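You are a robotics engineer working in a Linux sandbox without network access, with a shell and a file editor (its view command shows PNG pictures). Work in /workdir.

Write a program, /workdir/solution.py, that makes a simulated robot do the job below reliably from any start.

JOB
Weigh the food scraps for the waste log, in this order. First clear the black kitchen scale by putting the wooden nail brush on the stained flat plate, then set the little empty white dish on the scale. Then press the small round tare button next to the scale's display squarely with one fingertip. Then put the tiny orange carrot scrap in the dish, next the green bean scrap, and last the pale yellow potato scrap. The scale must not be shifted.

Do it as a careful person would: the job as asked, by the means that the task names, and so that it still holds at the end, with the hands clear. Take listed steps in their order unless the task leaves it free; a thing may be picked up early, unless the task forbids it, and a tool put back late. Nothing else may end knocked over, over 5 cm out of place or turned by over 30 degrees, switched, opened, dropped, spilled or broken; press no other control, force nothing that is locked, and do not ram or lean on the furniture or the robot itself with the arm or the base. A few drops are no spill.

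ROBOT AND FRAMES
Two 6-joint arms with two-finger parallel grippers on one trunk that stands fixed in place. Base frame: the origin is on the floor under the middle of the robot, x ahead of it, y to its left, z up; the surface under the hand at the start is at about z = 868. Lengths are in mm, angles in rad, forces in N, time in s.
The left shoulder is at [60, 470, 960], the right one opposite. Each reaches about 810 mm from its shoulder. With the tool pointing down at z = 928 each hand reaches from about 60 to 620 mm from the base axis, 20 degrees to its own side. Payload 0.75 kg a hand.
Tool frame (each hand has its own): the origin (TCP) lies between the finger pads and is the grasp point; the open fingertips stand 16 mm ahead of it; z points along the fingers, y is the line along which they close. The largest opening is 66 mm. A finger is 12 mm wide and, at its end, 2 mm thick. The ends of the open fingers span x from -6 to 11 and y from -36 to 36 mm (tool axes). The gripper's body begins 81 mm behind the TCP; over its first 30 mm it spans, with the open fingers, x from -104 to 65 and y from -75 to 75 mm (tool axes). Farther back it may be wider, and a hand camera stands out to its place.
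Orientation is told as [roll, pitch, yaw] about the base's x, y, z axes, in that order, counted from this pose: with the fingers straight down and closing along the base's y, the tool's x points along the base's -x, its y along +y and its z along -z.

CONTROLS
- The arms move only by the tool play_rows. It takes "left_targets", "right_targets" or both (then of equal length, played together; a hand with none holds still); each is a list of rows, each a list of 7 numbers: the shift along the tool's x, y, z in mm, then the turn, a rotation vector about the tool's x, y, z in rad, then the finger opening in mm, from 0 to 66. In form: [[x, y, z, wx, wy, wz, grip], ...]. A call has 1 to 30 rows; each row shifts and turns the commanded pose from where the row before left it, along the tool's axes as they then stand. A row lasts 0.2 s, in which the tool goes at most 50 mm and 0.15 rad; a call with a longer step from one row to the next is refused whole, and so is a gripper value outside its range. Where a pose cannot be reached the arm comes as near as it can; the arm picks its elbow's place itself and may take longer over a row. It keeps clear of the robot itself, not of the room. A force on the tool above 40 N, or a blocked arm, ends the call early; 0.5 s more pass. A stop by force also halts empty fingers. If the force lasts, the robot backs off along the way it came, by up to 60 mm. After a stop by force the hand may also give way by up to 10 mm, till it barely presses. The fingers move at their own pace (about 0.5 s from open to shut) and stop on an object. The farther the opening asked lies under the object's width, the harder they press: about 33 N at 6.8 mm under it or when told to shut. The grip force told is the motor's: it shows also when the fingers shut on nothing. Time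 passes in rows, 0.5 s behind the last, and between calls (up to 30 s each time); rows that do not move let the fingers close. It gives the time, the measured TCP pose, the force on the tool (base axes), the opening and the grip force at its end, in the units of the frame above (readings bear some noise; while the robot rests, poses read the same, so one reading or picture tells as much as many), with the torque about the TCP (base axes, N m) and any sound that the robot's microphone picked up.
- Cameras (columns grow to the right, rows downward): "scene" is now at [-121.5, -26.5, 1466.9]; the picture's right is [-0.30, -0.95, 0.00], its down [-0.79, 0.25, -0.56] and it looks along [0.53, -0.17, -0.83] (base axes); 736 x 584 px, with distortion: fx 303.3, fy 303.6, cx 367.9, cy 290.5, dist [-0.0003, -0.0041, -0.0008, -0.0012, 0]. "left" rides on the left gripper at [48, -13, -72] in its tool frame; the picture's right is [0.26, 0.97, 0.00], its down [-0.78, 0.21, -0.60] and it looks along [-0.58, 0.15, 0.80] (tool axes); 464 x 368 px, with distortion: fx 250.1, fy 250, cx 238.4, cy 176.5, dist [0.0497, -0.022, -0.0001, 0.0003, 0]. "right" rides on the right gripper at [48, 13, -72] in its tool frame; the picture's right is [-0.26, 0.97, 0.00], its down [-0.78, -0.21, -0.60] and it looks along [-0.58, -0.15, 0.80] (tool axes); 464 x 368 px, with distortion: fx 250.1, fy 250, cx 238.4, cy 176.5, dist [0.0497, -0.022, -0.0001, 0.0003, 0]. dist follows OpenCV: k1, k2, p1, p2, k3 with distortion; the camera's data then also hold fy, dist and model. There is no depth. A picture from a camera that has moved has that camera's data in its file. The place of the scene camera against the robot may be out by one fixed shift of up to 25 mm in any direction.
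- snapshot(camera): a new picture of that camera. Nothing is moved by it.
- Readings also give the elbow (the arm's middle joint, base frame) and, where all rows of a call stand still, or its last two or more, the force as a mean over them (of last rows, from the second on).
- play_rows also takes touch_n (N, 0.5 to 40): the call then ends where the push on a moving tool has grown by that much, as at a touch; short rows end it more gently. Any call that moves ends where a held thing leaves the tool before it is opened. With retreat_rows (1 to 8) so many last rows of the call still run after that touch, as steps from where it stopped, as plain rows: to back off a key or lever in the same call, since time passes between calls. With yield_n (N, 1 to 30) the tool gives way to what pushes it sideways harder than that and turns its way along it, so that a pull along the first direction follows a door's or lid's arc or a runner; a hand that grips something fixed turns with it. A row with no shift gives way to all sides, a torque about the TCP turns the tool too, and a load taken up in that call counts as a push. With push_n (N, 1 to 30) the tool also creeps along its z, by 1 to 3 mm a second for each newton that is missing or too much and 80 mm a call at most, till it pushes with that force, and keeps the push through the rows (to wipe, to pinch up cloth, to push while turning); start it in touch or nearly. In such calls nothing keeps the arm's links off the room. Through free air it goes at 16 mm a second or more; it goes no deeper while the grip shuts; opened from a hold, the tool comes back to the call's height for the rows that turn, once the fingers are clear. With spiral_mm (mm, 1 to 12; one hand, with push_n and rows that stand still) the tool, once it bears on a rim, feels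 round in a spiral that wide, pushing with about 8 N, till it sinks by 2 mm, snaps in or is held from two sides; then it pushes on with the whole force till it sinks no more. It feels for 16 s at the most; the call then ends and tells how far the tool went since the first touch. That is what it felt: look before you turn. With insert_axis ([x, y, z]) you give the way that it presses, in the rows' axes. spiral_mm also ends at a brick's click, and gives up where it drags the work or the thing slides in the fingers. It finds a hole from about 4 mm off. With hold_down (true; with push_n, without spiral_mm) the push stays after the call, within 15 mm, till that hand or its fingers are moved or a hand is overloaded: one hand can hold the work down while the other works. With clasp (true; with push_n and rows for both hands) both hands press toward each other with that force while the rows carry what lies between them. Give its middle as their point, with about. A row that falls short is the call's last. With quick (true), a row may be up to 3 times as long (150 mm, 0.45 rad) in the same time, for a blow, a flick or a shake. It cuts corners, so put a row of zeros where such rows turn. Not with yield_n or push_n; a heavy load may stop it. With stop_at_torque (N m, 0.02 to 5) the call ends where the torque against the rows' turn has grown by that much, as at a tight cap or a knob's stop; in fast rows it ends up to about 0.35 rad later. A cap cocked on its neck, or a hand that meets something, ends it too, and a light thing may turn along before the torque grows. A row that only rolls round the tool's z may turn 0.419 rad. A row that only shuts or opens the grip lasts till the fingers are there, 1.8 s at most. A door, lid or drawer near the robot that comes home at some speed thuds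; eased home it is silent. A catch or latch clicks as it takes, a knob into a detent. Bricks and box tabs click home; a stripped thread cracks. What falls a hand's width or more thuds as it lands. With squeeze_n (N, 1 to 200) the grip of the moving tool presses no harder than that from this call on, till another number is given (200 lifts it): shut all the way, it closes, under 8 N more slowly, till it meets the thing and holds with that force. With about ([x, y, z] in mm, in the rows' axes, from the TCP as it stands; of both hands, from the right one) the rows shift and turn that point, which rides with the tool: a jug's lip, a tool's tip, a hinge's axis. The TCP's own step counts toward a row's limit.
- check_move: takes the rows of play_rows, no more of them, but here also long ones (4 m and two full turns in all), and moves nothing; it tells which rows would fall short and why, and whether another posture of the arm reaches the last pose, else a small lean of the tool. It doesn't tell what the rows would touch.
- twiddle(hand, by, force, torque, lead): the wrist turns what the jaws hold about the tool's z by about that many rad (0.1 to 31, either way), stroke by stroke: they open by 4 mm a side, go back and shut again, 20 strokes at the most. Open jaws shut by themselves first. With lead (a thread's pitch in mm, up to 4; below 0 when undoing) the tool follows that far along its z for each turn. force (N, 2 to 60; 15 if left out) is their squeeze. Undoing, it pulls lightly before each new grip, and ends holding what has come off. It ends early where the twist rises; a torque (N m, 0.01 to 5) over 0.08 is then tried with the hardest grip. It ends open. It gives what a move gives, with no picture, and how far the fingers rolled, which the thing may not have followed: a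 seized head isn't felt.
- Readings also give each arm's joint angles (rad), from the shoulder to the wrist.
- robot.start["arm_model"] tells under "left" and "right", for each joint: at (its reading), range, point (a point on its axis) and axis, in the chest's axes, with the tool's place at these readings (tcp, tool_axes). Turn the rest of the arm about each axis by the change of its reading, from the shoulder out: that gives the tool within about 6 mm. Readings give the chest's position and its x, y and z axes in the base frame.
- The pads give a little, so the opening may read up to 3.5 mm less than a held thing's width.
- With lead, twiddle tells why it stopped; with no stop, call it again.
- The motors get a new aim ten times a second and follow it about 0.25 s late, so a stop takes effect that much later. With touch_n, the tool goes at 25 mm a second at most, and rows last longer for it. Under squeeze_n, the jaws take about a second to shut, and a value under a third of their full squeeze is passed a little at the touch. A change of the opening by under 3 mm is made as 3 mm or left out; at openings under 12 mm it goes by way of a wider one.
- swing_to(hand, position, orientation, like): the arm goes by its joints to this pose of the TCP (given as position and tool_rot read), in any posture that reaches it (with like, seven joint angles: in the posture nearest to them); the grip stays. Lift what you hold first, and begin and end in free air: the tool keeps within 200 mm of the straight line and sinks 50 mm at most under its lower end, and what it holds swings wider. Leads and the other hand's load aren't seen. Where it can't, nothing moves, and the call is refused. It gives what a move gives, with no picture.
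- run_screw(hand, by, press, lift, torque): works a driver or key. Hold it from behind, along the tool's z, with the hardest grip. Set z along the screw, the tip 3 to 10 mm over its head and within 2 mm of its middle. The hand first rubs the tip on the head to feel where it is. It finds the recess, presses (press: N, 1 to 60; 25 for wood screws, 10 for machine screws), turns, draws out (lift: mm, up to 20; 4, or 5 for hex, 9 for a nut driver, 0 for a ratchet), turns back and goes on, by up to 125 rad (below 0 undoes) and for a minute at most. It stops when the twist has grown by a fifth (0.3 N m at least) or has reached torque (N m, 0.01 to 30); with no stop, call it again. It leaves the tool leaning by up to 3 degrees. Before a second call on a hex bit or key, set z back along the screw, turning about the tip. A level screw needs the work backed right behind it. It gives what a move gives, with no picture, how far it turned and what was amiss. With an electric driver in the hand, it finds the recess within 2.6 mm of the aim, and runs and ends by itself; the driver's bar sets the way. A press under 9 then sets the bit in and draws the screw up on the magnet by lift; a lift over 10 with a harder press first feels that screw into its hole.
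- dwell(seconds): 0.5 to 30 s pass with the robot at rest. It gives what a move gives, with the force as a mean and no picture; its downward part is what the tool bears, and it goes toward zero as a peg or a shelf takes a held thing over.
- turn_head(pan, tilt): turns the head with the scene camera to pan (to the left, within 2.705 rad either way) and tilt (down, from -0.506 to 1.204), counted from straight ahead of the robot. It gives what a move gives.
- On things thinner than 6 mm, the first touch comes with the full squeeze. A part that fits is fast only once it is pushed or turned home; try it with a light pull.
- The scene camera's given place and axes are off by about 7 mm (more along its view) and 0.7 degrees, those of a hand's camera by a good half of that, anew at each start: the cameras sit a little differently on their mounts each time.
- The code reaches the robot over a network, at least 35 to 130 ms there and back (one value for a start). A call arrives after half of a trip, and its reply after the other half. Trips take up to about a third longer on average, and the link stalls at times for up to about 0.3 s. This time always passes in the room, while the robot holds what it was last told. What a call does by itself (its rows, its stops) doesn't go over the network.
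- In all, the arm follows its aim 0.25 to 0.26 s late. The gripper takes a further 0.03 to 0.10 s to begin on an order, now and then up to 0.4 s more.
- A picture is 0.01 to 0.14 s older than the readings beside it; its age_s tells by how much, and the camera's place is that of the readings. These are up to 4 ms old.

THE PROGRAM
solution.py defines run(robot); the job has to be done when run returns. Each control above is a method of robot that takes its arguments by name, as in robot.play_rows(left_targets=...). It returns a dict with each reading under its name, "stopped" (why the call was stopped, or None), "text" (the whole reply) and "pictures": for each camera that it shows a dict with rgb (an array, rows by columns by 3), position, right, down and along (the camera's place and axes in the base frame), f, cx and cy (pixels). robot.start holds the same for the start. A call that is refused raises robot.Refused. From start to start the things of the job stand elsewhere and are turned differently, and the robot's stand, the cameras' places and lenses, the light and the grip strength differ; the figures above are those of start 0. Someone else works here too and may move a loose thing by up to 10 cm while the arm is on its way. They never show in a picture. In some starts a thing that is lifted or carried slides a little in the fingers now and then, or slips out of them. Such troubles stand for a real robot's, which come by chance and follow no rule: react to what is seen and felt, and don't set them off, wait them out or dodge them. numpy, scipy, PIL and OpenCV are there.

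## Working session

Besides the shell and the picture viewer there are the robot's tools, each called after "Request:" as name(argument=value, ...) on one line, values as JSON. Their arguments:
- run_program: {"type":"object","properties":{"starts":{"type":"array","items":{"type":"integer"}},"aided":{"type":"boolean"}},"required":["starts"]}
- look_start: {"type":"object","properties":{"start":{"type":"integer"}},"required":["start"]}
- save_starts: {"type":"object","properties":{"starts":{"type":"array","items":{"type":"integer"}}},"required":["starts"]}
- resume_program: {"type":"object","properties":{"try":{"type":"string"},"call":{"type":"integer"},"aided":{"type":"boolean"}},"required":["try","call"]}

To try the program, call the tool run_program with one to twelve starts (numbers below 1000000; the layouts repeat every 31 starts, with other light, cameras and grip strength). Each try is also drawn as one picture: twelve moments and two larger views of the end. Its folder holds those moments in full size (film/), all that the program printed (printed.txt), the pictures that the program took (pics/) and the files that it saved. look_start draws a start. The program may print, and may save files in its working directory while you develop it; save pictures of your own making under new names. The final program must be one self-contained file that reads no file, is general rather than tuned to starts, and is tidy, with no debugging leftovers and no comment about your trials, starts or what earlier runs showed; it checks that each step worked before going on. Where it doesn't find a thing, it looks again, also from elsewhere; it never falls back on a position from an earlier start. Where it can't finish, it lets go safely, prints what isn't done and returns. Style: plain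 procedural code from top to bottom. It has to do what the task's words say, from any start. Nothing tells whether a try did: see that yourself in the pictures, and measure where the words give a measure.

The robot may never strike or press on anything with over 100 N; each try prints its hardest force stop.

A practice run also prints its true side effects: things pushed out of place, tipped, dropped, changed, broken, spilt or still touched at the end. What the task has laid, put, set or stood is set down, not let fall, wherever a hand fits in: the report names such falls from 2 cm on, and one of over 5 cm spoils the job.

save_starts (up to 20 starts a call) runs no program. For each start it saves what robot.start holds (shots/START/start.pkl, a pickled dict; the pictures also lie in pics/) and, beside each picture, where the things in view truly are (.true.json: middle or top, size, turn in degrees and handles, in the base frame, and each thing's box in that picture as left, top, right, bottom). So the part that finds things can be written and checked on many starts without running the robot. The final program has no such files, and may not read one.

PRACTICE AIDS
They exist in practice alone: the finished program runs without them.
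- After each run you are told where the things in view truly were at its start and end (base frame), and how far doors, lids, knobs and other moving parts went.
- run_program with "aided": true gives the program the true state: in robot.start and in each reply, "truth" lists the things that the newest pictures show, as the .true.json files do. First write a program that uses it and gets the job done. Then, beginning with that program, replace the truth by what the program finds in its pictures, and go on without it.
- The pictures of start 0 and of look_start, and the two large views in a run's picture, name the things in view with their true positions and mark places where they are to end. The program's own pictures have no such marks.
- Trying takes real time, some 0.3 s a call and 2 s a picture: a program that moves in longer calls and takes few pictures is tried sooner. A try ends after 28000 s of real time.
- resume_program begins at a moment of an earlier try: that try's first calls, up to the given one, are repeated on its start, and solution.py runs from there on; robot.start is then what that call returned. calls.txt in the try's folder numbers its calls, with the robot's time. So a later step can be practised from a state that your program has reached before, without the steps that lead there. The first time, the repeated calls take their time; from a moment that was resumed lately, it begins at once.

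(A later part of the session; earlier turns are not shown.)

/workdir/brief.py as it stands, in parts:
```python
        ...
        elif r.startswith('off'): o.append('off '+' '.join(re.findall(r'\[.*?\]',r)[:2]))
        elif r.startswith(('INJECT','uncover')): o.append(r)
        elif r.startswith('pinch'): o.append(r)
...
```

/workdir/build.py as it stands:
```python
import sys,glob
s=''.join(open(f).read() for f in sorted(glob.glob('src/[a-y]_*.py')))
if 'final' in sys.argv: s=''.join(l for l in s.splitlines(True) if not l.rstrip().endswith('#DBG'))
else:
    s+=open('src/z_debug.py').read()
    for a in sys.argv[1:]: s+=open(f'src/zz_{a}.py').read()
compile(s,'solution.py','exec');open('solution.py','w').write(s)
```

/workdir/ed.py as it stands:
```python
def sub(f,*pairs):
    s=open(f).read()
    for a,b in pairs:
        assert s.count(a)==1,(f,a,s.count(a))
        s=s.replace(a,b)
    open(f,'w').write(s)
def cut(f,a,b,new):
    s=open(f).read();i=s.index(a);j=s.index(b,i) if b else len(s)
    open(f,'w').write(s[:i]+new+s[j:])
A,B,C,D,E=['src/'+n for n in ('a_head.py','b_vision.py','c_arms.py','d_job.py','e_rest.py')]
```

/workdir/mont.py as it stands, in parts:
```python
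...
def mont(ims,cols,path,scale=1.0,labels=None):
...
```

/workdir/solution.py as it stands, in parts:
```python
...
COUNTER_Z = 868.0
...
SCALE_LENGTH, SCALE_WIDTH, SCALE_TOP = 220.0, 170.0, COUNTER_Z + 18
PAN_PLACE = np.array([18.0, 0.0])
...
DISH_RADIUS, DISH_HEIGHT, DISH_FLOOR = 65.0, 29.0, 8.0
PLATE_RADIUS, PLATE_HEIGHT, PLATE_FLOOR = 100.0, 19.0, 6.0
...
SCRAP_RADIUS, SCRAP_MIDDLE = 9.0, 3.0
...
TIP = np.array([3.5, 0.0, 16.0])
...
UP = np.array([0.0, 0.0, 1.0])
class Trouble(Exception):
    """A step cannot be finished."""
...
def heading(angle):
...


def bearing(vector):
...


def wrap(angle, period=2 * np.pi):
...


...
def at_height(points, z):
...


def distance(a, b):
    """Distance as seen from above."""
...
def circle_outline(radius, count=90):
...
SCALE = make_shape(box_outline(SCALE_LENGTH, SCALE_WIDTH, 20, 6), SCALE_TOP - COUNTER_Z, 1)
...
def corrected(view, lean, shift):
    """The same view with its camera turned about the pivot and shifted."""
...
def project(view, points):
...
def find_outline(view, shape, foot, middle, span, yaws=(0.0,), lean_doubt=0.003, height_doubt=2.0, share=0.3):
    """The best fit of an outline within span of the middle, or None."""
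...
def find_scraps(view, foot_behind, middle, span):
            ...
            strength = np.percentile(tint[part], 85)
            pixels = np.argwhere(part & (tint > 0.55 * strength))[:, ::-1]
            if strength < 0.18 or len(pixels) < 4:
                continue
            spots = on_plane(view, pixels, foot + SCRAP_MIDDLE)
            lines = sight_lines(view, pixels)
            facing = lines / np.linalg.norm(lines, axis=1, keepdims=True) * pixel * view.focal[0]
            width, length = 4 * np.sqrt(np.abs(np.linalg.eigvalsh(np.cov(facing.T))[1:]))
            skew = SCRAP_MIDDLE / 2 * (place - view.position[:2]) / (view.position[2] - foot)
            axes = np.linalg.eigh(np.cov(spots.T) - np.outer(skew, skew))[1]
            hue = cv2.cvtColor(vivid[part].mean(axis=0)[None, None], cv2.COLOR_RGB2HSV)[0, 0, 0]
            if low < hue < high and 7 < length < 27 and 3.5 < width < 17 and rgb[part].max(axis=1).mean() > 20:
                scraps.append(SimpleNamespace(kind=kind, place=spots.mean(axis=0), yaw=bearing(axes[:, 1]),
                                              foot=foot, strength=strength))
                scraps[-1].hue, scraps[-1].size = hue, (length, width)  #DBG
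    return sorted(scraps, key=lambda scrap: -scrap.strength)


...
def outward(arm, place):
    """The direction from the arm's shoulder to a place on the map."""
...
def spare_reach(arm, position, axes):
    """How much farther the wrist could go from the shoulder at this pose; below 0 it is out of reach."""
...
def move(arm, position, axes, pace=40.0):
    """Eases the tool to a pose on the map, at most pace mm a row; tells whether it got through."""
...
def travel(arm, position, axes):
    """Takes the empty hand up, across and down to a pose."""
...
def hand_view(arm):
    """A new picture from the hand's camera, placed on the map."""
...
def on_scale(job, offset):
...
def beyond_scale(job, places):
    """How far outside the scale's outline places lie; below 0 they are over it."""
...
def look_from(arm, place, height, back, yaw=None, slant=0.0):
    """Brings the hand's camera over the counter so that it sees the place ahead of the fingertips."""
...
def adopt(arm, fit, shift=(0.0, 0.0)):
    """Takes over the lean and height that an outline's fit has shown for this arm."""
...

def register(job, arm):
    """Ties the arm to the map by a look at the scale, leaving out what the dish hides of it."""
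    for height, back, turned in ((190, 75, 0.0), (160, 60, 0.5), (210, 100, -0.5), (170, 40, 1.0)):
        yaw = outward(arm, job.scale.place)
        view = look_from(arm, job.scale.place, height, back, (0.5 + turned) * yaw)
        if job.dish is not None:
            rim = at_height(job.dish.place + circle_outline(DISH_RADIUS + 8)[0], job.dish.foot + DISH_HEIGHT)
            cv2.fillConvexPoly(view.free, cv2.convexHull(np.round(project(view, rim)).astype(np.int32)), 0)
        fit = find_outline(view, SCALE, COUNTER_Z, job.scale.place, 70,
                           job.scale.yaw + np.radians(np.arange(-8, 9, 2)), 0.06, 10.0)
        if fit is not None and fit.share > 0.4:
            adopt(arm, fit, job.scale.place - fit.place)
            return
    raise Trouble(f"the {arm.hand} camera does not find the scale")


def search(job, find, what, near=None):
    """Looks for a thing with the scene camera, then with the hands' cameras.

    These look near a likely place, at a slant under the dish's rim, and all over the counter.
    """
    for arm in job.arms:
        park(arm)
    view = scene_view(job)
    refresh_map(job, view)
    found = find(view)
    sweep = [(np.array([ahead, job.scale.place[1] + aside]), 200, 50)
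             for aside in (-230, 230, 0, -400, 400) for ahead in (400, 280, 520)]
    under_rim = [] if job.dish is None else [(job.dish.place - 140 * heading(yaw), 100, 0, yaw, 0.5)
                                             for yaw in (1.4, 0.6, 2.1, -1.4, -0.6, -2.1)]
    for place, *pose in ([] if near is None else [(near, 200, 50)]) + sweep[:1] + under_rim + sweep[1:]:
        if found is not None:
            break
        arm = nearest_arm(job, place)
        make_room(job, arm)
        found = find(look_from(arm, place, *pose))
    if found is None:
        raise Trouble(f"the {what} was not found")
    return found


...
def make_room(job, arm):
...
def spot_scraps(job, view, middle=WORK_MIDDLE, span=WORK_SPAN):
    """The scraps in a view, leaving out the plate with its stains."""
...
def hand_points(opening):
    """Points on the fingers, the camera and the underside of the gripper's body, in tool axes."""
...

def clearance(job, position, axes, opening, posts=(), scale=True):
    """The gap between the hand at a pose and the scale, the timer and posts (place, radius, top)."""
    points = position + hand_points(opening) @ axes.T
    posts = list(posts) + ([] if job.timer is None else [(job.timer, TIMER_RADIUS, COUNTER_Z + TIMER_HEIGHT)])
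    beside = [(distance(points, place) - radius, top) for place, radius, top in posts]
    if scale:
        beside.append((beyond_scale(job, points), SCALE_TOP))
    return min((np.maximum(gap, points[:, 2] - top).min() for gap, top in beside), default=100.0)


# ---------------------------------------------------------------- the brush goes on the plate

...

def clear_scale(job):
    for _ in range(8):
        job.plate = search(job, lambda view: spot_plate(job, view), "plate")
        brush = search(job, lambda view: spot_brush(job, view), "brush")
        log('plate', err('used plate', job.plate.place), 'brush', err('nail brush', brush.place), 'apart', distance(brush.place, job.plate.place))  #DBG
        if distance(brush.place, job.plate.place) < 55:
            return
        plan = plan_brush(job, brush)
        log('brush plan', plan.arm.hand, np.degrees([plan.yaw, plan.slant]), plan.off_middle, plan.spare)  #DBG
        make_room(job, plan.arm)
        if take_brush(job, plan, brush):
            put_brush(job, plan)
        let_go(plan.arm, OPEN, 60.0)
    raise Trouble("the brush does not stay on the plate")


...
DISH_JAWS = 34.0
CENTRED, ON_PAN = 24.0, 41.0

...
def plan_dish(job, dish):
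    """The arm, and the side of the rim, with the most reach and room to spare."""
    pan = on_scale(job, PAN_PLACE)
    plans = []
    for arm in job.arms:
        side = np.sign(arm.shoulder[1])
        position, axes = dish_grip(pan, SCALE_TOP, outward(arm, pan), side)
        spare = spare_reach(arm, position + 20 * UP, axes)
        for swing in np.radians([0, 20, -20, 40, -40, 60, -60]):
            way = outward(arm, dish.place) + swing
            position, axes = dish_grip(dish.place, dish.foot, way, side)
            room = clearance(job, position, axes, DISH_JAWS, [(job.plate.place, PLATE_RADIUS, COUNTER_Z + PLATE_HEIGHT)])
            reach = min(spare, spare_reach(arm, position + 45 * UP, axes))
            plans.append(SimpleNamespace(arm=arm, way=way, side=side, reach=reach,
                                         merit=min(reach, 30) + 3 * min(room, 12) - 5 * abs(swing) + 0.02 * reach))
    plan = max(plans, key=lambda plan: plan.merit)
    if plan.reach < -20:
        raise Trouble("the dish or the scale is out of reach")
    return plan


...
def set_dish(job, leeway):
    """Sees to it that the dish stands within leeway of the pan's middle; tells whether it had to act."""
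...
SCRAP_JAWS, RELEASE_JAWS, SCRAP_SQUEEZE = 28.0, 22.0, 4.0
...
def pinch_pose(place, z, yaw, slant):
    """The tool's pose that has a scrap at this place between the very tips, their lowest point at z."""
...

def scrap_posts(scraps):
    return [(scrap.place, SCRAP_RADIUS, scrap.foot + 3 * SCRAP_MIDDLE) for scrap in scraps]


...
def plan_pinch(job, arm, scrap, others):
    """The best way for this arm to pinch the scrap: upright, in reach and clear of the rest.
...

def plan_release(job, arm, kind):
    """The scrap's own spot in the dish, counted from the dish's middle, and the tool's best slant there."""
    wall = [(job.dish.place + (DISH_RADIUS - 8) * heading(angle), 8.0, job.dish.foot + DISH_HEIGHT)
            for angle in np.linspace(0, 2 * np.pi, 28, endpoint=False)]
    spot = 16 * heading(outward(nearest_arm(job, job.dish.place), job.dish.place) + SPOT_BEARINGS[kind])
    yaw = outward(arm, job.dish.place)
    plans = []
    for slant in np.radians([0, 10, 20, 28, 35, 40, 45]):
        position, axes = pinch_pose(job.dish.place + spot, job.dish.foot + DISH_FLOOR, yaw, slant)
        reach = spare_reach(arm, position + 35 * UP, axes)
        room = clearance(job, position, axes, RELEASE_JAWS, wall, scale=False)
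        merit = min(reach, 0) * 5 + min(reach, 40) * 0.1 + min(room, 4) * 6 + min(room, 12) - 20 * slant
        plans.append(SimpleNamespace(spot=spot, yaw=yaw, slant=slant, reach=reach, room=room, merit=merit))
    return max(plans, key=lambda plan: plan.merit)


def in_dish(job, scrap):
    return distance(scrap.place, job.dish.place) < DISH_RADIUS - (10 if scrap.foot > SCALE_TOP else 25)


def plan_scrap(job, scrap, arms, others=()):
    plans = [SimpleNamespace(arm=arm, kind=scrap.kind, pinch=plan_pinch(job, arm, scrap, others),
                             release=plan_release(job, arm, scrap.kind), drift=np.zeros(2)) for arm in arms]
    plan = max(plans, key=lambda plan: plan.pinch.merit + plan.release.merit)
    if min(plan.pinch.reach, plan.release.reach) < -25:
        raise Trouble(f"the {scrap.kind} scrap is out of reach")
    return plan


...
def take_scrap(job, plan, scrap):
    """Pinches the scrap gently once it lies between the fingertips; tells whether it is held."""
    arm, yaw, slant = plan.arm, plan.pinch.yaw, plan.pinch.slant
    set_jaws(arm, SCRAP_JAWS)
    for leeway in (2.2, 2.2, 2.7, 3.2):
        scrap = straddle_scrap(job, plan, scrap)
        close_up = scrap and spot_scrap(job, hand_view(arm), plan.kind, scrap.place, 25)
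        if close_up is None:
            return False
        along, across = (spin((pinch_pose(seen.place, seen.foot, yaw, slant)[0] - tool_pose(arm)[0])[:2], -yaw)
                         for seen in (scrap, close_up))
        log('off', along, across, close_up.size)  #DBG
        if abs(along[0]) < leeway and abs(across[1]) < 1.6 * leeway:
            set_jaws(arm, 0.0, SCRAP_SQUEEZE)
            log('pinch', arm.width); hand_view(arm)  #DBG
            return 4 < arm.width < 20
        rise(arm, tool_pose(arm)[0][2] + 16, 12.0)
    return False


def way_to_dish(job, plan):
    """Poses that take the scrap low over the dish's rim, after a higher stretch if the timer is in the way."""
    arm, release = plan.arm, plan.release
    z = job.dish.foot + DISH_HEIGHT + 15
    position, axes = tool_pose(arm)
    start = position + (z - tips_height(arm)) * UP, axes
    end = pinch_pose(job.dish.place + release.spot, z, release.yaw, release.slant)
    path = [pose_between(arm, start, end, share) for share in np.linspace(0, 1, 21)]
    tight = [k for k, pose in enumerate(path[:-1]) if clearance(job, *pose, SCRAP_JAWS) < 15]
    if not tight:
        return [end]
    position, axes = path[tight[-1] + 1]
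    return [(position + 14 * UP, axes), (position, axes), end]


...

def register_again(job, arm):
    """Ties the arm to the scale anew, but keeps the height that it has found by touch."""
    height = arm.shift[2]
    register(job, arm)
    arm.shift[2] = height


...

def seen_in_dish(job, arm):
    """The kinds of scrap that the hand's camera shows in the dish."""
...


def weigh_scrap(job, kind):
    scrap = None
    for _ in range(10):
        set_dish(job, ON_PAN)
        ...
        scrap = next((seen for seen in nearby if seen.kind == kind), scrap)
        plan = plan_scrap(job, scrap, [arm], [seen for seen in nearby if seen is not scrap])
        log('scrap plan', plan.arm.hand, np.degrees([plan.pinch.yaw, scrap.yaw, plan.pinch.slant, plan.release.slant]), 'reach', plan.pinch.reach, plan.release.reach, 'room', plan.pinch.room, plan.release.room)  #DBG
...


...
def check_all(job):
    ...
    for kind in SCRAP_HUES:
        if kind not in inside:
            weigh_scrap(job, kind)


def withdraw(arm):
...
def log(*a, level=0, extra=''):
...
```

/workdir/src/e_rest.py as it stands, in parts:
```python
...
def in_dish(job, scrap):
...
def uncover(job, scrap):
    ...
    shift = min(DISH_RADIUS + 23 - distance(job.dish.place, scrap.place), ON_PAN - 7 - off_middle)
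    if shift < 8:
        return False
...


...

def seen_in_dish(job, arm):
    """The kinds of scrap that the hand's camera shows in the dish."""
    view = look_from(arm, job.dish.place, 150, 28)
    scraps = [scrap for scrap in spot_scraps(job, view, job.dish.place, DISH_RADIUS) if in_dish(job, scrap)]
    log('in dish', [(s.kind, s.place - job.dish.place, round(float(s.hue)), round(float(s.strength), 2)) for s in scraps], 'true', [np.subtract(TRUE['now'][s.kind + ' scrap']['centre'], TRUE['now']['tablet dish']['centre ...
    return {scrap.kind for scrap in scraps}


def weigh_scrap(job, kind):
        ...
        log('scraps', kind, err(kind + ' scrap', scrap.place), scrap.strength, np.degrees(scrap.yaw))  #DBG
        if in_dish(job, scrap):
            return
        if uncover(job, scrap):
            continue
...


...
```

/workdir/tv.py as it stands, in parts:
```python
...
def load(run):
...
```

View /workdir/v/a.png

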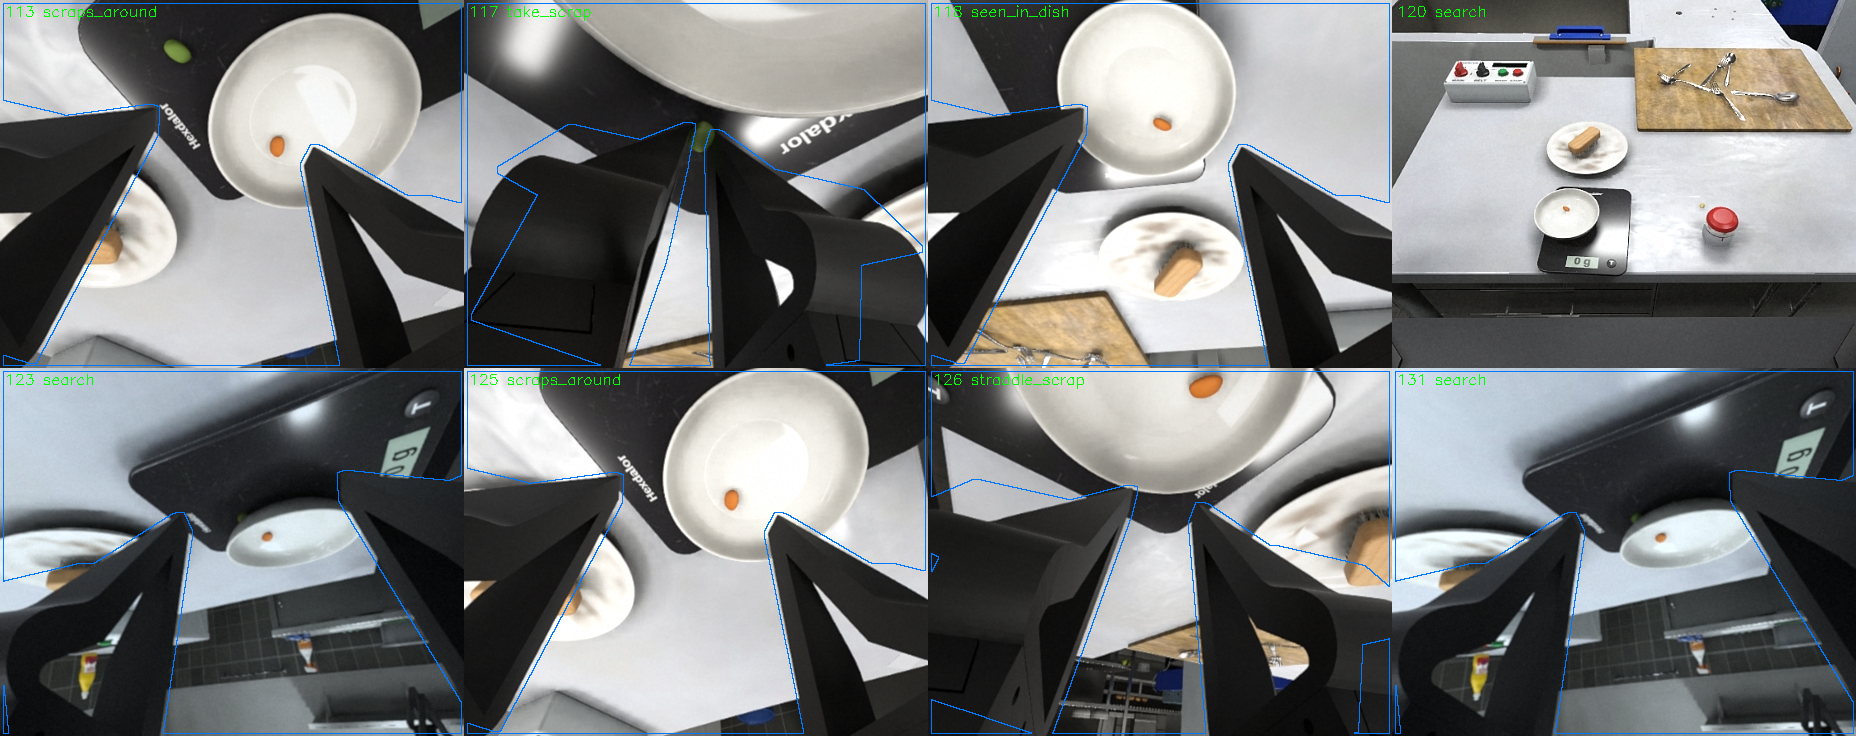

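```bash
cd /workdir && python3 - <<'E'
import pickle,glob,numpy as np,cv2
from mont import mont
ims=[];lab=[]
for run,lo,hi in (('023_start22',0,0),('023_start10',0,0),('023_start19',0,0)):
    K=pickle.load(open(f'runs/{run}/kept.pkl','rb'))
    idx=[i for i,k in enumerate(K) if k['fn']=='scraps_around']
    print(run,[(i,K[i]['n']) for i in idx])
E
grep "^0" runs/023_start22/log.txt | grep -v " play " | sed -n '/INJECT potato/,$p' | cut -c1-220 | head -14;  grep "^0" runs/023_start10/log.txt | grep -v " play " | sed -n '/INJECT bean/,$p' | cut -c1-220 | head -44; grep "^0" runs/023_start19/log.txt | grep -v " play " | cut -c1-220 | tail -14
```

```text
023_start22 [(32, 127), (40, 160), (50, 206), (59, 240), (69, 286), (78, 324), (84, 347), (90, 369), (96, 391), (102, 414), (108, 435), (114, 458), (120, 482), (126, 510)]
023_start10 [(28, 105), (40, 157), (49, 192), (57, 227), (66, 261), (76, 319), (85, 351), (97, 424), (103, 452), (109, 472), (115, 498), (121, 526), (127, 553), (133, 582), (150, 662)]
023_start19 [(31, 125), (45, 171), (55, 217), (64, 251), (71, 278), (87, 371), (97, 422), (109, 479), (114, 490), (168, 710), (175, 739), (182, 768), (189, 799)]
0 #312 475s INJECT potato 90.42 
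0 #317 483s in dish [('carrot', array([18.4,  3.4]), 25, 0.64), ('bean', array([ -4.8, -10.5]), 80, 0.44)] true [array([20.,  5.]), array([ -4., -10.])] 
0 #319 489s dish e[2.2 1.6] 886.00 off pan 4.80 
0 #320 489s scraps potato e[12.3 -1.7] 0.21 -169.53 
0 #322 497s adopt right q 1.00 share 0.56 lean [-2.8  1.   0. ] shift [ 12.9 -11.8   0.2] vs truth [ 5.1 -1.4  0.2] dyaw -5.28 
0 #324 503s nearby [('carrot', 'e[2.1 0.5]', 61), ('bean', 'e[2.3 1.7]', 145), ('potato', 'e[ 1.1 -0.5]', -179)] 
0 #324 503s scrap plan right [  90.8 -179.2    0.    20. ] reach 21.92 35.57 room -7.52 6.64 
0 #327 508s scrap seen 20 (e[0.6 0. ] (16.04 10.59) 43.34 0.41) 
0 #329 510s scrap seen 0 (e[ 0.8 -0.3] (16.49 9.35) 43.03 0.41) 
0 #335 516s touch right at 902.5 in 892.00 870.00 steps [-0. -0. -0. -0. -0.] trail 19.63 push 23.90 inf 
0 #335 516s z fix -18.43 -1.06 
0 #341 529s dish e[2.1 1.8] 886.00 off pan 4.94 
0 #342 529s scraps potato e[12.9 -1.7] 0.22 -175.40 
0 #345 538s adopt right q 0.99 share 0.55 lean [-2.9  1.   0. ] shift [ 12.6 -12.4   0.4] vs truth [ 4.9 -1.9  0.4] dyaw -5.23 
0 #339 541s INJECT bean 73.54 
0 #344 550s in dish [('carrot', array([23.7, 15.1]), 24, 0.63)] true [array([25., 17.])] 
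0 #346 556s dish e[-2.4 -0.7] 886.00 off pan 13.45 
0 #347 556s scraps bean e[1.5 3.4] 0.28 -149.82 
0 #349 564s adopt right q 0.92 share 0.70 lean [ 2.7 -2.8  0. ] shift [ 6.2 18.   5.6] vs truth [-2.4 -0.9  5.6] dyaw 4.08 
0 #351 568s nearby [('carrot', 'e[-5.8 -6.6]', 48), ('bean', 'e[ 4.5 -6.6]', -152)] 
0 #351 568s scrap plan right [  88.1 -151.9   42.    10. ] reach 183.01 23.26 room 3.42 9.28 
0 #355 575s scrap seen 20 (e[-6.8 -7.1] (14.10 6.61) 80.72 0.43) 
0 #357 577s scrap seen 0 (e[-7.2 -8.2] (13.33 6.39) 80.42 0.42) 
0 #367 587s touch right at 891.3 in 893.44 871.44 steps [ 0.9  1.3  1.6  0.8  1.6 -0.2  0.9 -0. ] trail 10.26 push 9.40 5.70 
0 #367 587s z fix -5.93 -0.80 
0 #369 588s off [-12.6   3.5] [-18.3   4.4] (10.63 5.08) 
0 #374 594s scrap seen 20 (e[ -9.6 -13.4] (12.78 6.29) 80.81 0.42) 
0 #376 597s scrap seen 0 (e[ -9.9 -15.9] (12.48 5.95) 80.33 0.43) 
0 #399 617s touch right at 875.0 in 893.44 871.44 steps [ 1.9  1.4  1.   2.3  1.4  0.5 -0.  -0. ] trail 13.05 push 13.10 6.50 
0 #399 617s z fix 10.38 -6.73 
0 #401 618s off [12.6 -1. ] [10.8 -1. ] (14.20 6.26) 
0 #404 622s scrap seen 20 (e[-6.3 -0.7] (14.52 6.98) 80.60 0.43) 
0 #406 624s scrap seen 0 (e[-5.8 -1.1] (14.20 6.88) 80.47 0.42) 
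0 #413 631s touch right at 897.0 in 893.44 871.44 steps [ 0.9  1.3 -0.  -0.  -0.3 -0. ] trail 11.58 push 11.60 2.90 
0 #413 631s z fix -11.68 3.65 
0 #418 643s dish e[-2.6 -0.2] 886.00 off pan 13.56 
0 #419 643s scraps bean e[1.5 3.4] 0.29 -149.82 
0 #422 651s adopt right q 0.95 share 0.75 lean [ 2.7 -2.8  0. ] shift [ 5.7 18.   5.9] vs truth [-2.9 -0.9  5.9] dyaw 4.08 
0 #424 656s nearby [('carrot', 'e[-5.1 -2.6]', 48), ('bean', 'e[ 4.6 -6.1]', -150)] 
0 #424 656s scrap plan right [  90. -150.   42.   10.] reach 180.78 24.28 room 3.23 9.28 
0 #428 662s scrap seen 20 (e[-7.1 -1.8] (14.84 6.99) 80.68 0.43) 
0 #430 665s scrap seen 0 (e[-5.7 -1.7] (14.49 6.84) 80.33 0.43) 
0 #441 676s touch right at 899.4 in 893.44 871.44 steps [-0.1 -0.4 -0.   0.1 -0.1  0.2 -0.  -0.3] trail 19.30 push 18.70 inf 
0 #441 676s z fix -14.15 3.65 
0 #446 688s dish e[-3.4 -0.9] 886.00 off pan 13.54 
0 #447 688s scraps bean e[1.5 3.4] 0.28 -149.82 
0 #450 697s adopt right q 0.91 share 0.73 lean [ 2.7 -2.8  0. ] shift [ 4.9 15.1  5.7] vs truth [-3.6 -3.8  5.7] dyaw 4.54 
0 #452 701s nearby [('carrot', 'e[-4.8 -5.7]', 51), ('bean', 'e[ 4.2 -8.9]', -151)] 
0 #452 701s scrap plan right [  89.4 -150.6    0.    10. ] reach 61.40 19.38 room 3.43 9.28 
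0 #455 705s scrap seen 20 (e[ 3.3 -9.5] (15.55 9.39) 80.67 0.43) 
0 #457 707s scrap seen 0 (e[ 3.4 -9.9] (16.05 9.35) 80.28 0.42) 
0 #461 712s touch right at 903.7 in 892.00 870.00 steps [-0.1 -0.   0.1] trail 19.14 push 20.00 inf 
0 #461 712s z fix -19.60 3.65 
0 #466 723s dish e[-3.3 -1. ] 886.00 off pan 13.47 
0 #467 723s scraps bean e[1.8 3.2] 0.28 -162.18 
0 #470 732s adopt right q 0.95 share 0.77 lean [ 2.7 -2.7  0. ] shift [ 4.9 15.1  5.8] vs truth [-3.6 -3.8  5.8] dyaw 4.58 
0 #472 736s nearby [('carrot', 'e[-5.4 -6.4]', 50), ('bean', 'e[ 3.8 -9.1]', -153)] 
0 #472 736s scrap plan right [  87.2 -152.8   20.    10. ] reach 119.26 19.72 room 4.04 9.28 
0 #768 1214s scrap plan left [-41.8  48.2  10.    0. ] reach 8.42 66.97 room 4.93 11.00 
0 #771 1222s scrap seen 20 (e[-0.9 -3.3] (18.85 9.80) 43.37 0.41) 
0 #773 1224s scrap seen 0 (e[ 0.1 -3.8] (17.16 5.61) 43.98 0.38) 
0 #786 1236s touch left at 903.3 in 911.20 889.20 steps [ 0.9  1.2  0.5  1.7  3.1  0.4  0.1 -0.3] trail 12.24 push 12.90 5.00 
0 #786 1236s z fix -0.07 0.19 
0 #792 1247s dish e[0.8 1. ] 886.00 off pan 30.56 
0 #793 1247s scraps potato e[ 4.1 -1. ] 0.20 -145.60 
0 #796 1256s adopt left q 1.00 share 0.63 lean [-2.6 -0.5  0. ] shift [-3.2 10.3  3.3] vs truth [-3.7 -2.9  3.3] dyaw 2.21 
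0 #799 1264s nearby [('carrot', 'e[ 0.5 -5.5]', 121), ('bean', 'e[ 1.4 -6.6]', 132), ('potato', 'e[ 3.4 -2.9]', 47)] 
0 #799 1264s scrap plan left [-42.7  47.3  10.    0. ] reach 8.18 67.11 room 5.14 11.00 
0 #802 1272s scrap seen 20 (e[-0.5 -3.1] (18.85 9.63) 43.25 0.41) 
0 #804 1275s scrap seen 0 (e[ 0.4 -3.5] (17.08 5.92) 43.60 0.40) 
0 #815 1285s touch left at 903.2 in 911.20 889.20 steps [ 2.8  0.3  2.9  1.   1.6  0.4  0.1 -0. ] trail 12.00 push 14.10 6.20 
0 #815 1285s z fix -0.04 0.12 
```

```bash
cd /workdir && python3 - <<'E'
import pickle,glob,numpy as np,cv2
from mont import mont
ims=[];lab=[]
for run,sel in (('023_start22',[76,78,79,80]),('023_start10',[85,86,87,88]),('023_start19',[189,190,191,192])):
    K=pickle.load(open(f'runs/{run}/kept.pkl','rb'))
    for i in sel:
        k=K[i];im=k['rgb'].copy()
        if k['cam']=='scene': im=im[170:538,136:600]
        ims.append(im);lab.append(f"{run[4:]} {i} {k['fn']}")
    t=K[sel[1]]['truth'];s=t['kitchen scale'];print(s,t['kitchen scale pan'])
    a=np.radians(s['yaw']+90)
    for n in ('bean scrap','potato scrap','tablet dish'):
        d=np.subtract(t[n]['centre'],s['centre'])[:2];print(n,np.round([d@[np.cos(a),np.sin(a)],d@[-np.sin(a),np.cos(a)]],1),t[n]['centre'][2],t[n]['yaw'])
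mont(ims,4,'v/a.png',1.0,lab)
E
```

```text
{'name': 'kitchen scale', 'centre': [362.0, 17.0, 877.0], 'size': [170.0, 220.0, 18.0], 'yaw': -95.0, 'tilt': 0, 'foot_top_z': [868.0, 886.0]} {'name': 'kitchen scale pan', 'top': [380.0, 16.0, 886.0], 'size': [146.0, 140.0], 'yaw': -95.0}
bean scrap [ 8.8 -9.3] 897.0 -25.0
potato scrap [ 68.8 -86.3] 871.0 -178.0
tablet dish [12.  1.] 901.0 -167.0
{'name': 'kitchen scale', 'centre': [330.0, 22.0, 877.0], 'size': [170.0, 220.0, 18.0], 'yaw': -90.0, 'tilt': 0, 'foot_top_z': [868.0, 886.0]} {'name': 'kitchen scale pan', 'top': [348.0, 22.0, 886.0], 'size': [146.0, 140.0], 'yaw': -90.0}
bean scrap [ -5. -91.] 871.0 -153.0
potato scrap [  33. -310.] 871.0 -104.0
tablet dish [7. 0.] 901.0 77.0
{'name': 'kitchen scale', 'centre': [329.0, 35.0, 877.0], 'size': [170.0, 220.0, 18.0], 'yaw': -91.0, 'tilt': 0, 'foot_top_z': [868.0, 886.0]} {'name': 'kitchen scale pan', 'top': [347.0, 34.0, 886.0], 'size': [146.0, 140.0], 'yaw': -91.0}
bean scrap [-7.3 17.9] 897.0 -50.0
potato scrap [ 68.4 -20.8] 889.0 45.0
tablet dish [ 3.5 26.1] 901.0 -146.0
```

View /workdir/v/a.png

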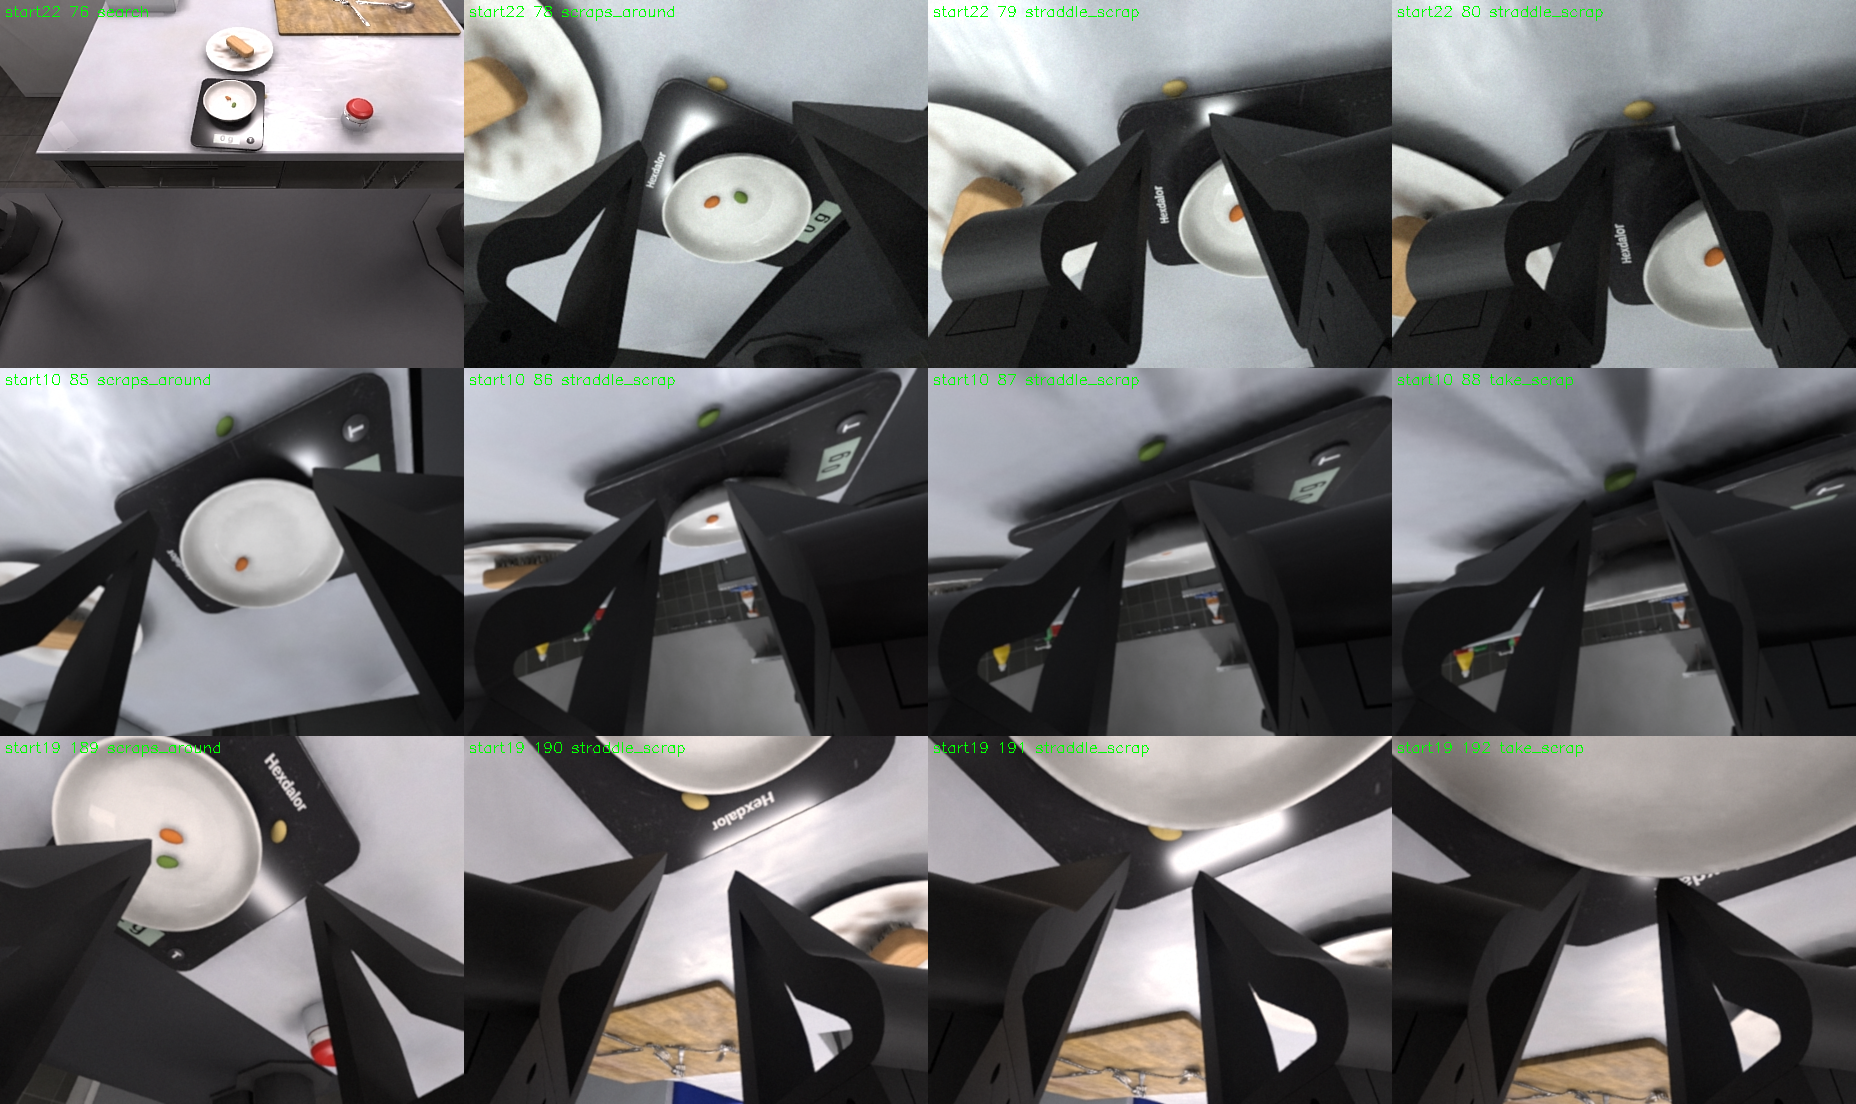

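```bash
cd /workdir && rm -rf src_old3 && cp -r src src_old3 && cat > /tmp/x.py <<'E'
from ed import *
sub(B, ('''                                              foot=foot, strength=strength))''',
'''                                              foot=foot, strength=strength, from_above=lines[:, 2].mean() < 0 and
                                              distance(place, view.position) < 1.2 * (view.position[2] - foot)))'''))
sub(B, ('''from_above=lines[:, 2].mean() < 0 and
                                              distance(place, view.position) < 1.2 * (view.position[2] - foot)))''', 'steeply_seen=np.linalg.norm(slope) < 1.2))'),
('''            skew = SCRAP_MIDDLE / 2 * (place - view.position[:2]) / (view.position[2] - foot)
            axes = np.linalg.eigh(np.cov(spots.T) - np.outer(skew, skew))[1]
''', '''            slope = (place - view.position[:2]) / (view.position[2] - foot)
            axes = np.linalg.eigh(np.cov(spots.T) - np.outer(slope, slope) * (SCRAP_MIDDLE / 2) ** 2)[1]
'''))
cut(D, 'def register(job, arm):', 'def search(', '''def fit_scale(job, view):
    """The scale in a hand's view, leaving out what the dish hides of it, or None."""
    if job.dish is not None:
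        rim = at_height(job.dish.place + circle_outline(DISH_RADIUS + 8)[0], job.dish.foot + DISH_HEIGHT)
        cv2.fillConvexPoly(view.free, cv2.convexHull(np.round(project(view, rim)).astype(np.int32)), 0)
    return find_outline(view, SCALE, COUNTER_Z, job.scale.place, 70,
                        job.scale.yaw + np.radians(np.arange(-8, 9, 2)), 0.06, 10.0)


def register(job, arm):
    """Ties the arm to the map by a look at the scale."""
    for height, back, turned in ((190, 75, 0.0), (160, 60, 0.5), (210, 100, -0.5), (170, 40, 1.0)):
        yaw = (0.5 + turned) * outward(arm, job.scale.place)
        fit = fit_scale(job, look_from(arm, job.scale.place, height, back, yaw))
        if fit is not None and fit.share > 0.4:
            adopt(arm, fit, job.scale.place - fit.place)
            return
    raise Trouble(f"the {arm.hand} camera does not find the scale")


''')
sub(D, ('''def clearance(job, position, axes, opening, posts=(), scale=True):
    """The gap between the hand at a pose and the scale, the timer and posts (place, radius, top)."""
    points = position + hand_points(opening) @ axes.T
''', '''def clearance(job, position, axes, points, posts=(), scale=True):
    """The gap between points of the hand at a pose and the scale, the timer and posts (place, radius, top)."""
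    points = position + points @ axes.T
'''),
('''            room = clearance(job, position, axes, DISH_JAWS, [(job.plate.place, PLATE_RADIUS, COUNTER_Z + PLATE_HEIGHT)])
''', '''            room = clearance(job, position, axes, hand_points(DISH_JAWS), [plate_post(job)])
'''),
('''# ---------------------------------------------------------------- the brush goes''', '''def plate_post(job):
    return job.plate.place, PLATE_RADIUS, COUNTER_Z + PLATE_HEIGHT


# ---------------------------------------------------------------- the brush goes'''),
('CENTRED, ON_PAN = 24.0, 41.0', 'CENTRED, ON_PAN = 24.0, 66.0'))
cut(E, 'def scrap_posts(', 'def plan_release(', '''def plan_pinch(job, arm, scrap, others, margin):
    """The best way for this arm to pinch the scrap: upright, in reach, in sight and a margin clear of the rest.

    An oval shoots out of jaws that meet it askew, so they close squarely on its sides, or else on its ends.
    """
    posts = [plate_post(job), (job.dish.place, DISH_RADIUS, job.dish.foot + DISH_HEIGHT),
             *((other.place, SCRAP_RADIUS, other.foot + 3 * SCRAP_MIDDLE) for other in others)]
    sight_line = np.linspace(TIP + [12, 0, -8], arm.mount[0] + [8, 0, 0], 10)
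    points = np.vstack([hand_points(SCRAP_JAWS), sight_line])
    way = outward(arm, scrap.place)
    plans = []
    for quarter in range(4):
        for askew in np.radians([0, 8, -8, 18, -18, 30, -30, 45]):
            roll = wrap(scrap.yaw + quarter * np.pi / 2 + askew - way)
            for slant in np.radians([0, 10, 20, 28, 35, 42, -10, -20, -28, -35] if abs(roll) < 2.1 else []):
                position, axes = pinch_pose(scrap.place, scrap.foot, way + roll, slant)
                reach = spare_reach(arm, position + 45 * UP, axes)
                room = clearance(job, position, axes, points, posts, scale=scrap.foot < SCALE_TOP)
                merit = (min(reach, 0) * 5 + min(reach, 40) * 0.1 + min(room, margin) * 8 + min(room, 12)
                         - 55 * abs(askew) - 6 * (quarter % 2) - 25 * abs(slant) - 1.5 * abs(roll))
                plans.append(SimpleNamespace(yaw=way + roll, slant=slant, reach=reach, room=room, merit=merit))
    return max(plans, key=lambda plan: plan.merit)


''')
sub(E, ('clearance(job, position, axes, RELEASE_JAWS, wall, scale=False)', 'clearance(job, position, axes, hand_points(RELEASE_JAWS), wall, scale=False)'),
('clearance(job, *pose, SCRAP_JAWS) < 15', 'clearance(job, *pose, hand_points(SCRAP_JAWS)) < 15'),
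('''    return distance(scrap.place, job.dish.place) < DISH_RADIUS - (10 if scrap.foot > SCALE_TOP else 25)
''', '''    """Whether the scrap lies in the dish; from the side, one under the rim would look the same."""
    inside = DISH_RADIUS - (10 if scrap.foot > SCALE_TOP else 25)
    return scrap.steeply_seen and distance(scrap.place, job.dish.place) < inside
'''),
('''def plan_scrap(job, scrap, arms, others=()):
    plans = [SimpleNamespace(arm=arm, kind=scrap.kind, pinch=plan_pinch(job, arm, scrap, others),''',
'''def plan_scrap(job, scrap, arms, others=(), margin=4.0):
    plans = [SimpleNamespace(arm=arm, kind=scrap.kind, pinch=plan_pinch(job, arm, scrap, others, margin),'''),
('''    """Pinches the scrap gently once it lies between the fingertips; tells whether it is held."""
    arm, yaw, slant = plan.arm, plan.pinch.yaw, plan.pinch.slant
''', '''    """Pinches the scrap gently once it lies between the fingertips; tells whether it is held.

    A slanted view is only as true as the height is known, so in a tight place the tips first land short.
    """
    arm, yaw, slant = plan.arm, plan.pinch.yaw, plan.pinch.slant
    if plan.pinch.room < 12 and slant > 0.3:
        plan.drift = 30 * slant * heading(yaw)
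'''),
('for leeway in (2.2, 2.2, 2.7, 3.2):', 'for leeway in (2.2, 2.2, 2.4, 2.8, 3.2):'))
cut(E, 'def register_again(', 'def seen_in_dish(', '''def slide_dish(job, way, shift):
    """Pushes the dish over the scale with the two open fingertips."""
    plans = []
    for arm in job.arms:
        yaw = outward(arm, job.dish.place) + wrap(way - outward(arm, job.dish.place), np.pi)
        for slant in np.radians([20, 32]):
            places = (job.dish.place + (along + 2 - DISH_RADIUS) * heading(way) for along in (-18, shift))
            start, end = (pinch_pose(place, SCALE_TOP + 15, yaw, slant) for place in places)
            reach = min(spare_reach(arm, *start), spare_reach(arm, *end))
            merit = min(reach, 30) + 0.01 * reach - 20 * slant
            plans.append(SimpleNamespace(arm=arm, start=start, end=end, merit=merit))
    plan = max(plans, key=lambda plan: plan.merit)
    log('uncover', plan.arm.hand, np.degrees(way), shift, plan.merit)  #DBG
    arm, (position, axes) = plan.arm, plan.start
    make_room(job, arm)
    felt_height = arm.shift[2]
    register(job, arm)
    arm.shift[2] = felt_height
    if travel(arm, position + 35 * UP, axes) and move(arm, position, axes, 10.0):
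        hand_view(plan.arm)  #DBG
        move(arm, *plan.end, 5.0)
        hand_view(plan.arm)  #DBG
    move(arm, position + 8 * UP, axes, 10.0)


def uncover(job, scrap):
    """Slides the dish off a scrap that has fallen under its rim, if so; tells whether it did."""
    way = bearing(job.dish.place - scrap.place)
    off_middle = (job.dish.place - on_scale(job, PAN_PLACE)) @ heading(way)
    shift = min(DISH_RADIUS + 26 - distance(job.dish.place, scrap.place), ON_PAN - 14 - off_middle)
    if shift < 8 or scrap.foot < SCALE_TOP:
        return False
    slide_dish(job, way, shift)
    return True


def centre_dish(job):
    """Slides the dish back to the pan's middle if it has got away from there."""
    for _ in range(4):
        set_dish(job, ON_PAN)
        back = on_scale(job, PAN_PLACE) - job.dish.place
        if np.linalg.norm(back) < CENTRED + 3:
            return
        slide_dish(job, bearing(back), np.linalg.norm(back) - 5)
    raise Trouble("the dish does not stay in the middle of the scale")


def scraps_around(job, arm, place):
    """The scraps near a place as the hand's camera shows them; close by the scale, it is sighted with them."""
    if beyond_scale(job, place) > 30:
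        return spot_scraps(job, look_from(arm, place, 125, 0), place, 120)
    yaw = outward(arm, place) + np.clip(wrap(bearing(job.dish.place - place) - outward(arm, place)), -1.6, 1.6)
    view = look_from(arm, place, 160, 0, yaw)
    fit = fit_scale(job, view)
    log('tie', fit and (fit.share, fit.rise, job.scale.place - fit.place))  #DBG
    if fit is not None:
        shift = job.scale.place - fit.place
        view = corrected(fit.view, np.zeros(3), at_height(shift, 0))
        adopt(arm, fit, shift)
        arm.shift[2] -= fit.rise
    return spot_scraps(job, view, place, 120)


''')
sub(E, ('''    scrap = None
    for _ in range(10):''', '''    scrap = None
    for attempt in range(10):'''),
('[seen for seen in nearby if seen is not scrap])', '[seen for seen in nearby if seen is not scrap], 4.0 + attempt % 4)'),
('''    clear_scale(job)
    set_dish(job, ON_PAN)
    arm = nearest''', '''    clear_scale(job)
    arm = nearest'''),
('''        if kind not in inside:
            weigh_scrap(job, kind)
''', '''        if kind not in inside:
            weigh_scrap(job, kind)
    centre_dish(job)
'''),
('''            weigh_scrap(job, kind)
            undone.pop(0)''', '''            weigh_scrap(job, kind)
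            centre_dish(job)
            undone.pop(0)'''))
E
PYTHONPATH=.:$PYTHONPATH python3 /tmp/x.py && python3 build.py inject && grep -n "crockery_posts\|scrap_posts\|clearance(" solution.py
```

```text
941:def clearance(job, position, axes, points, posts=(), scale=True):
1070:            room = clearance(job, position, axes, hand_points(DISH_JAWS), [plate_post(job)])
1225:                room = clearance(job, position, axes, points, posts, scale=scrap.foot < SCALE_TOP)
1242:        room = clearance(job, position, axes, hand_points(RELEASE_JAWS), wall, scale=False)
1331:    tight = [k for k, pose in enumerate(path[:-1]) if clearance(job, *pose, hand_points(SCRAP_JAWS)) < 15]
```

```bash
cd /workdir && cat > /tmp/x.py <<'E'
from ed import *
sub(E, ('if shift < 8 or scrap.foot < SCALE_TOP:', 'if shift < 8:'),
('''            weigh_scrap(job, kind)
    centre_dish(job)
''', '''            weigh_scrap(job, kind)
'''),
('''            weigh_scrap(job, kind)
            centre_dish(job)
''', '''            weigh_scrap(job, kind)
'''),
('''        if in_dish(job, scrap):
            return
''', '''        if in_dish(job, scrap):
            break
'''),
('''seen_in_dish(job, arm):
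            return
    raise Trouble(f"the {kind} scrap does not get into the dish")
''', '''seen_in_dish(job, arm):
            break
    else:
        raise Trouble(f"the {kind} scrap does not get into the dish")
    centre_dish(job)
'''))
E
PYTHONPATH=.:$PYTHONPATH python3 /tmp/x.py && python3 build.py inject && sed -i "s/r.startswith(('INJECT','uncover'))/r.startswith(('INJECT','uncover','tie'))/" brief.py; python3 -c "import solution"
```

```text
(no output)
```

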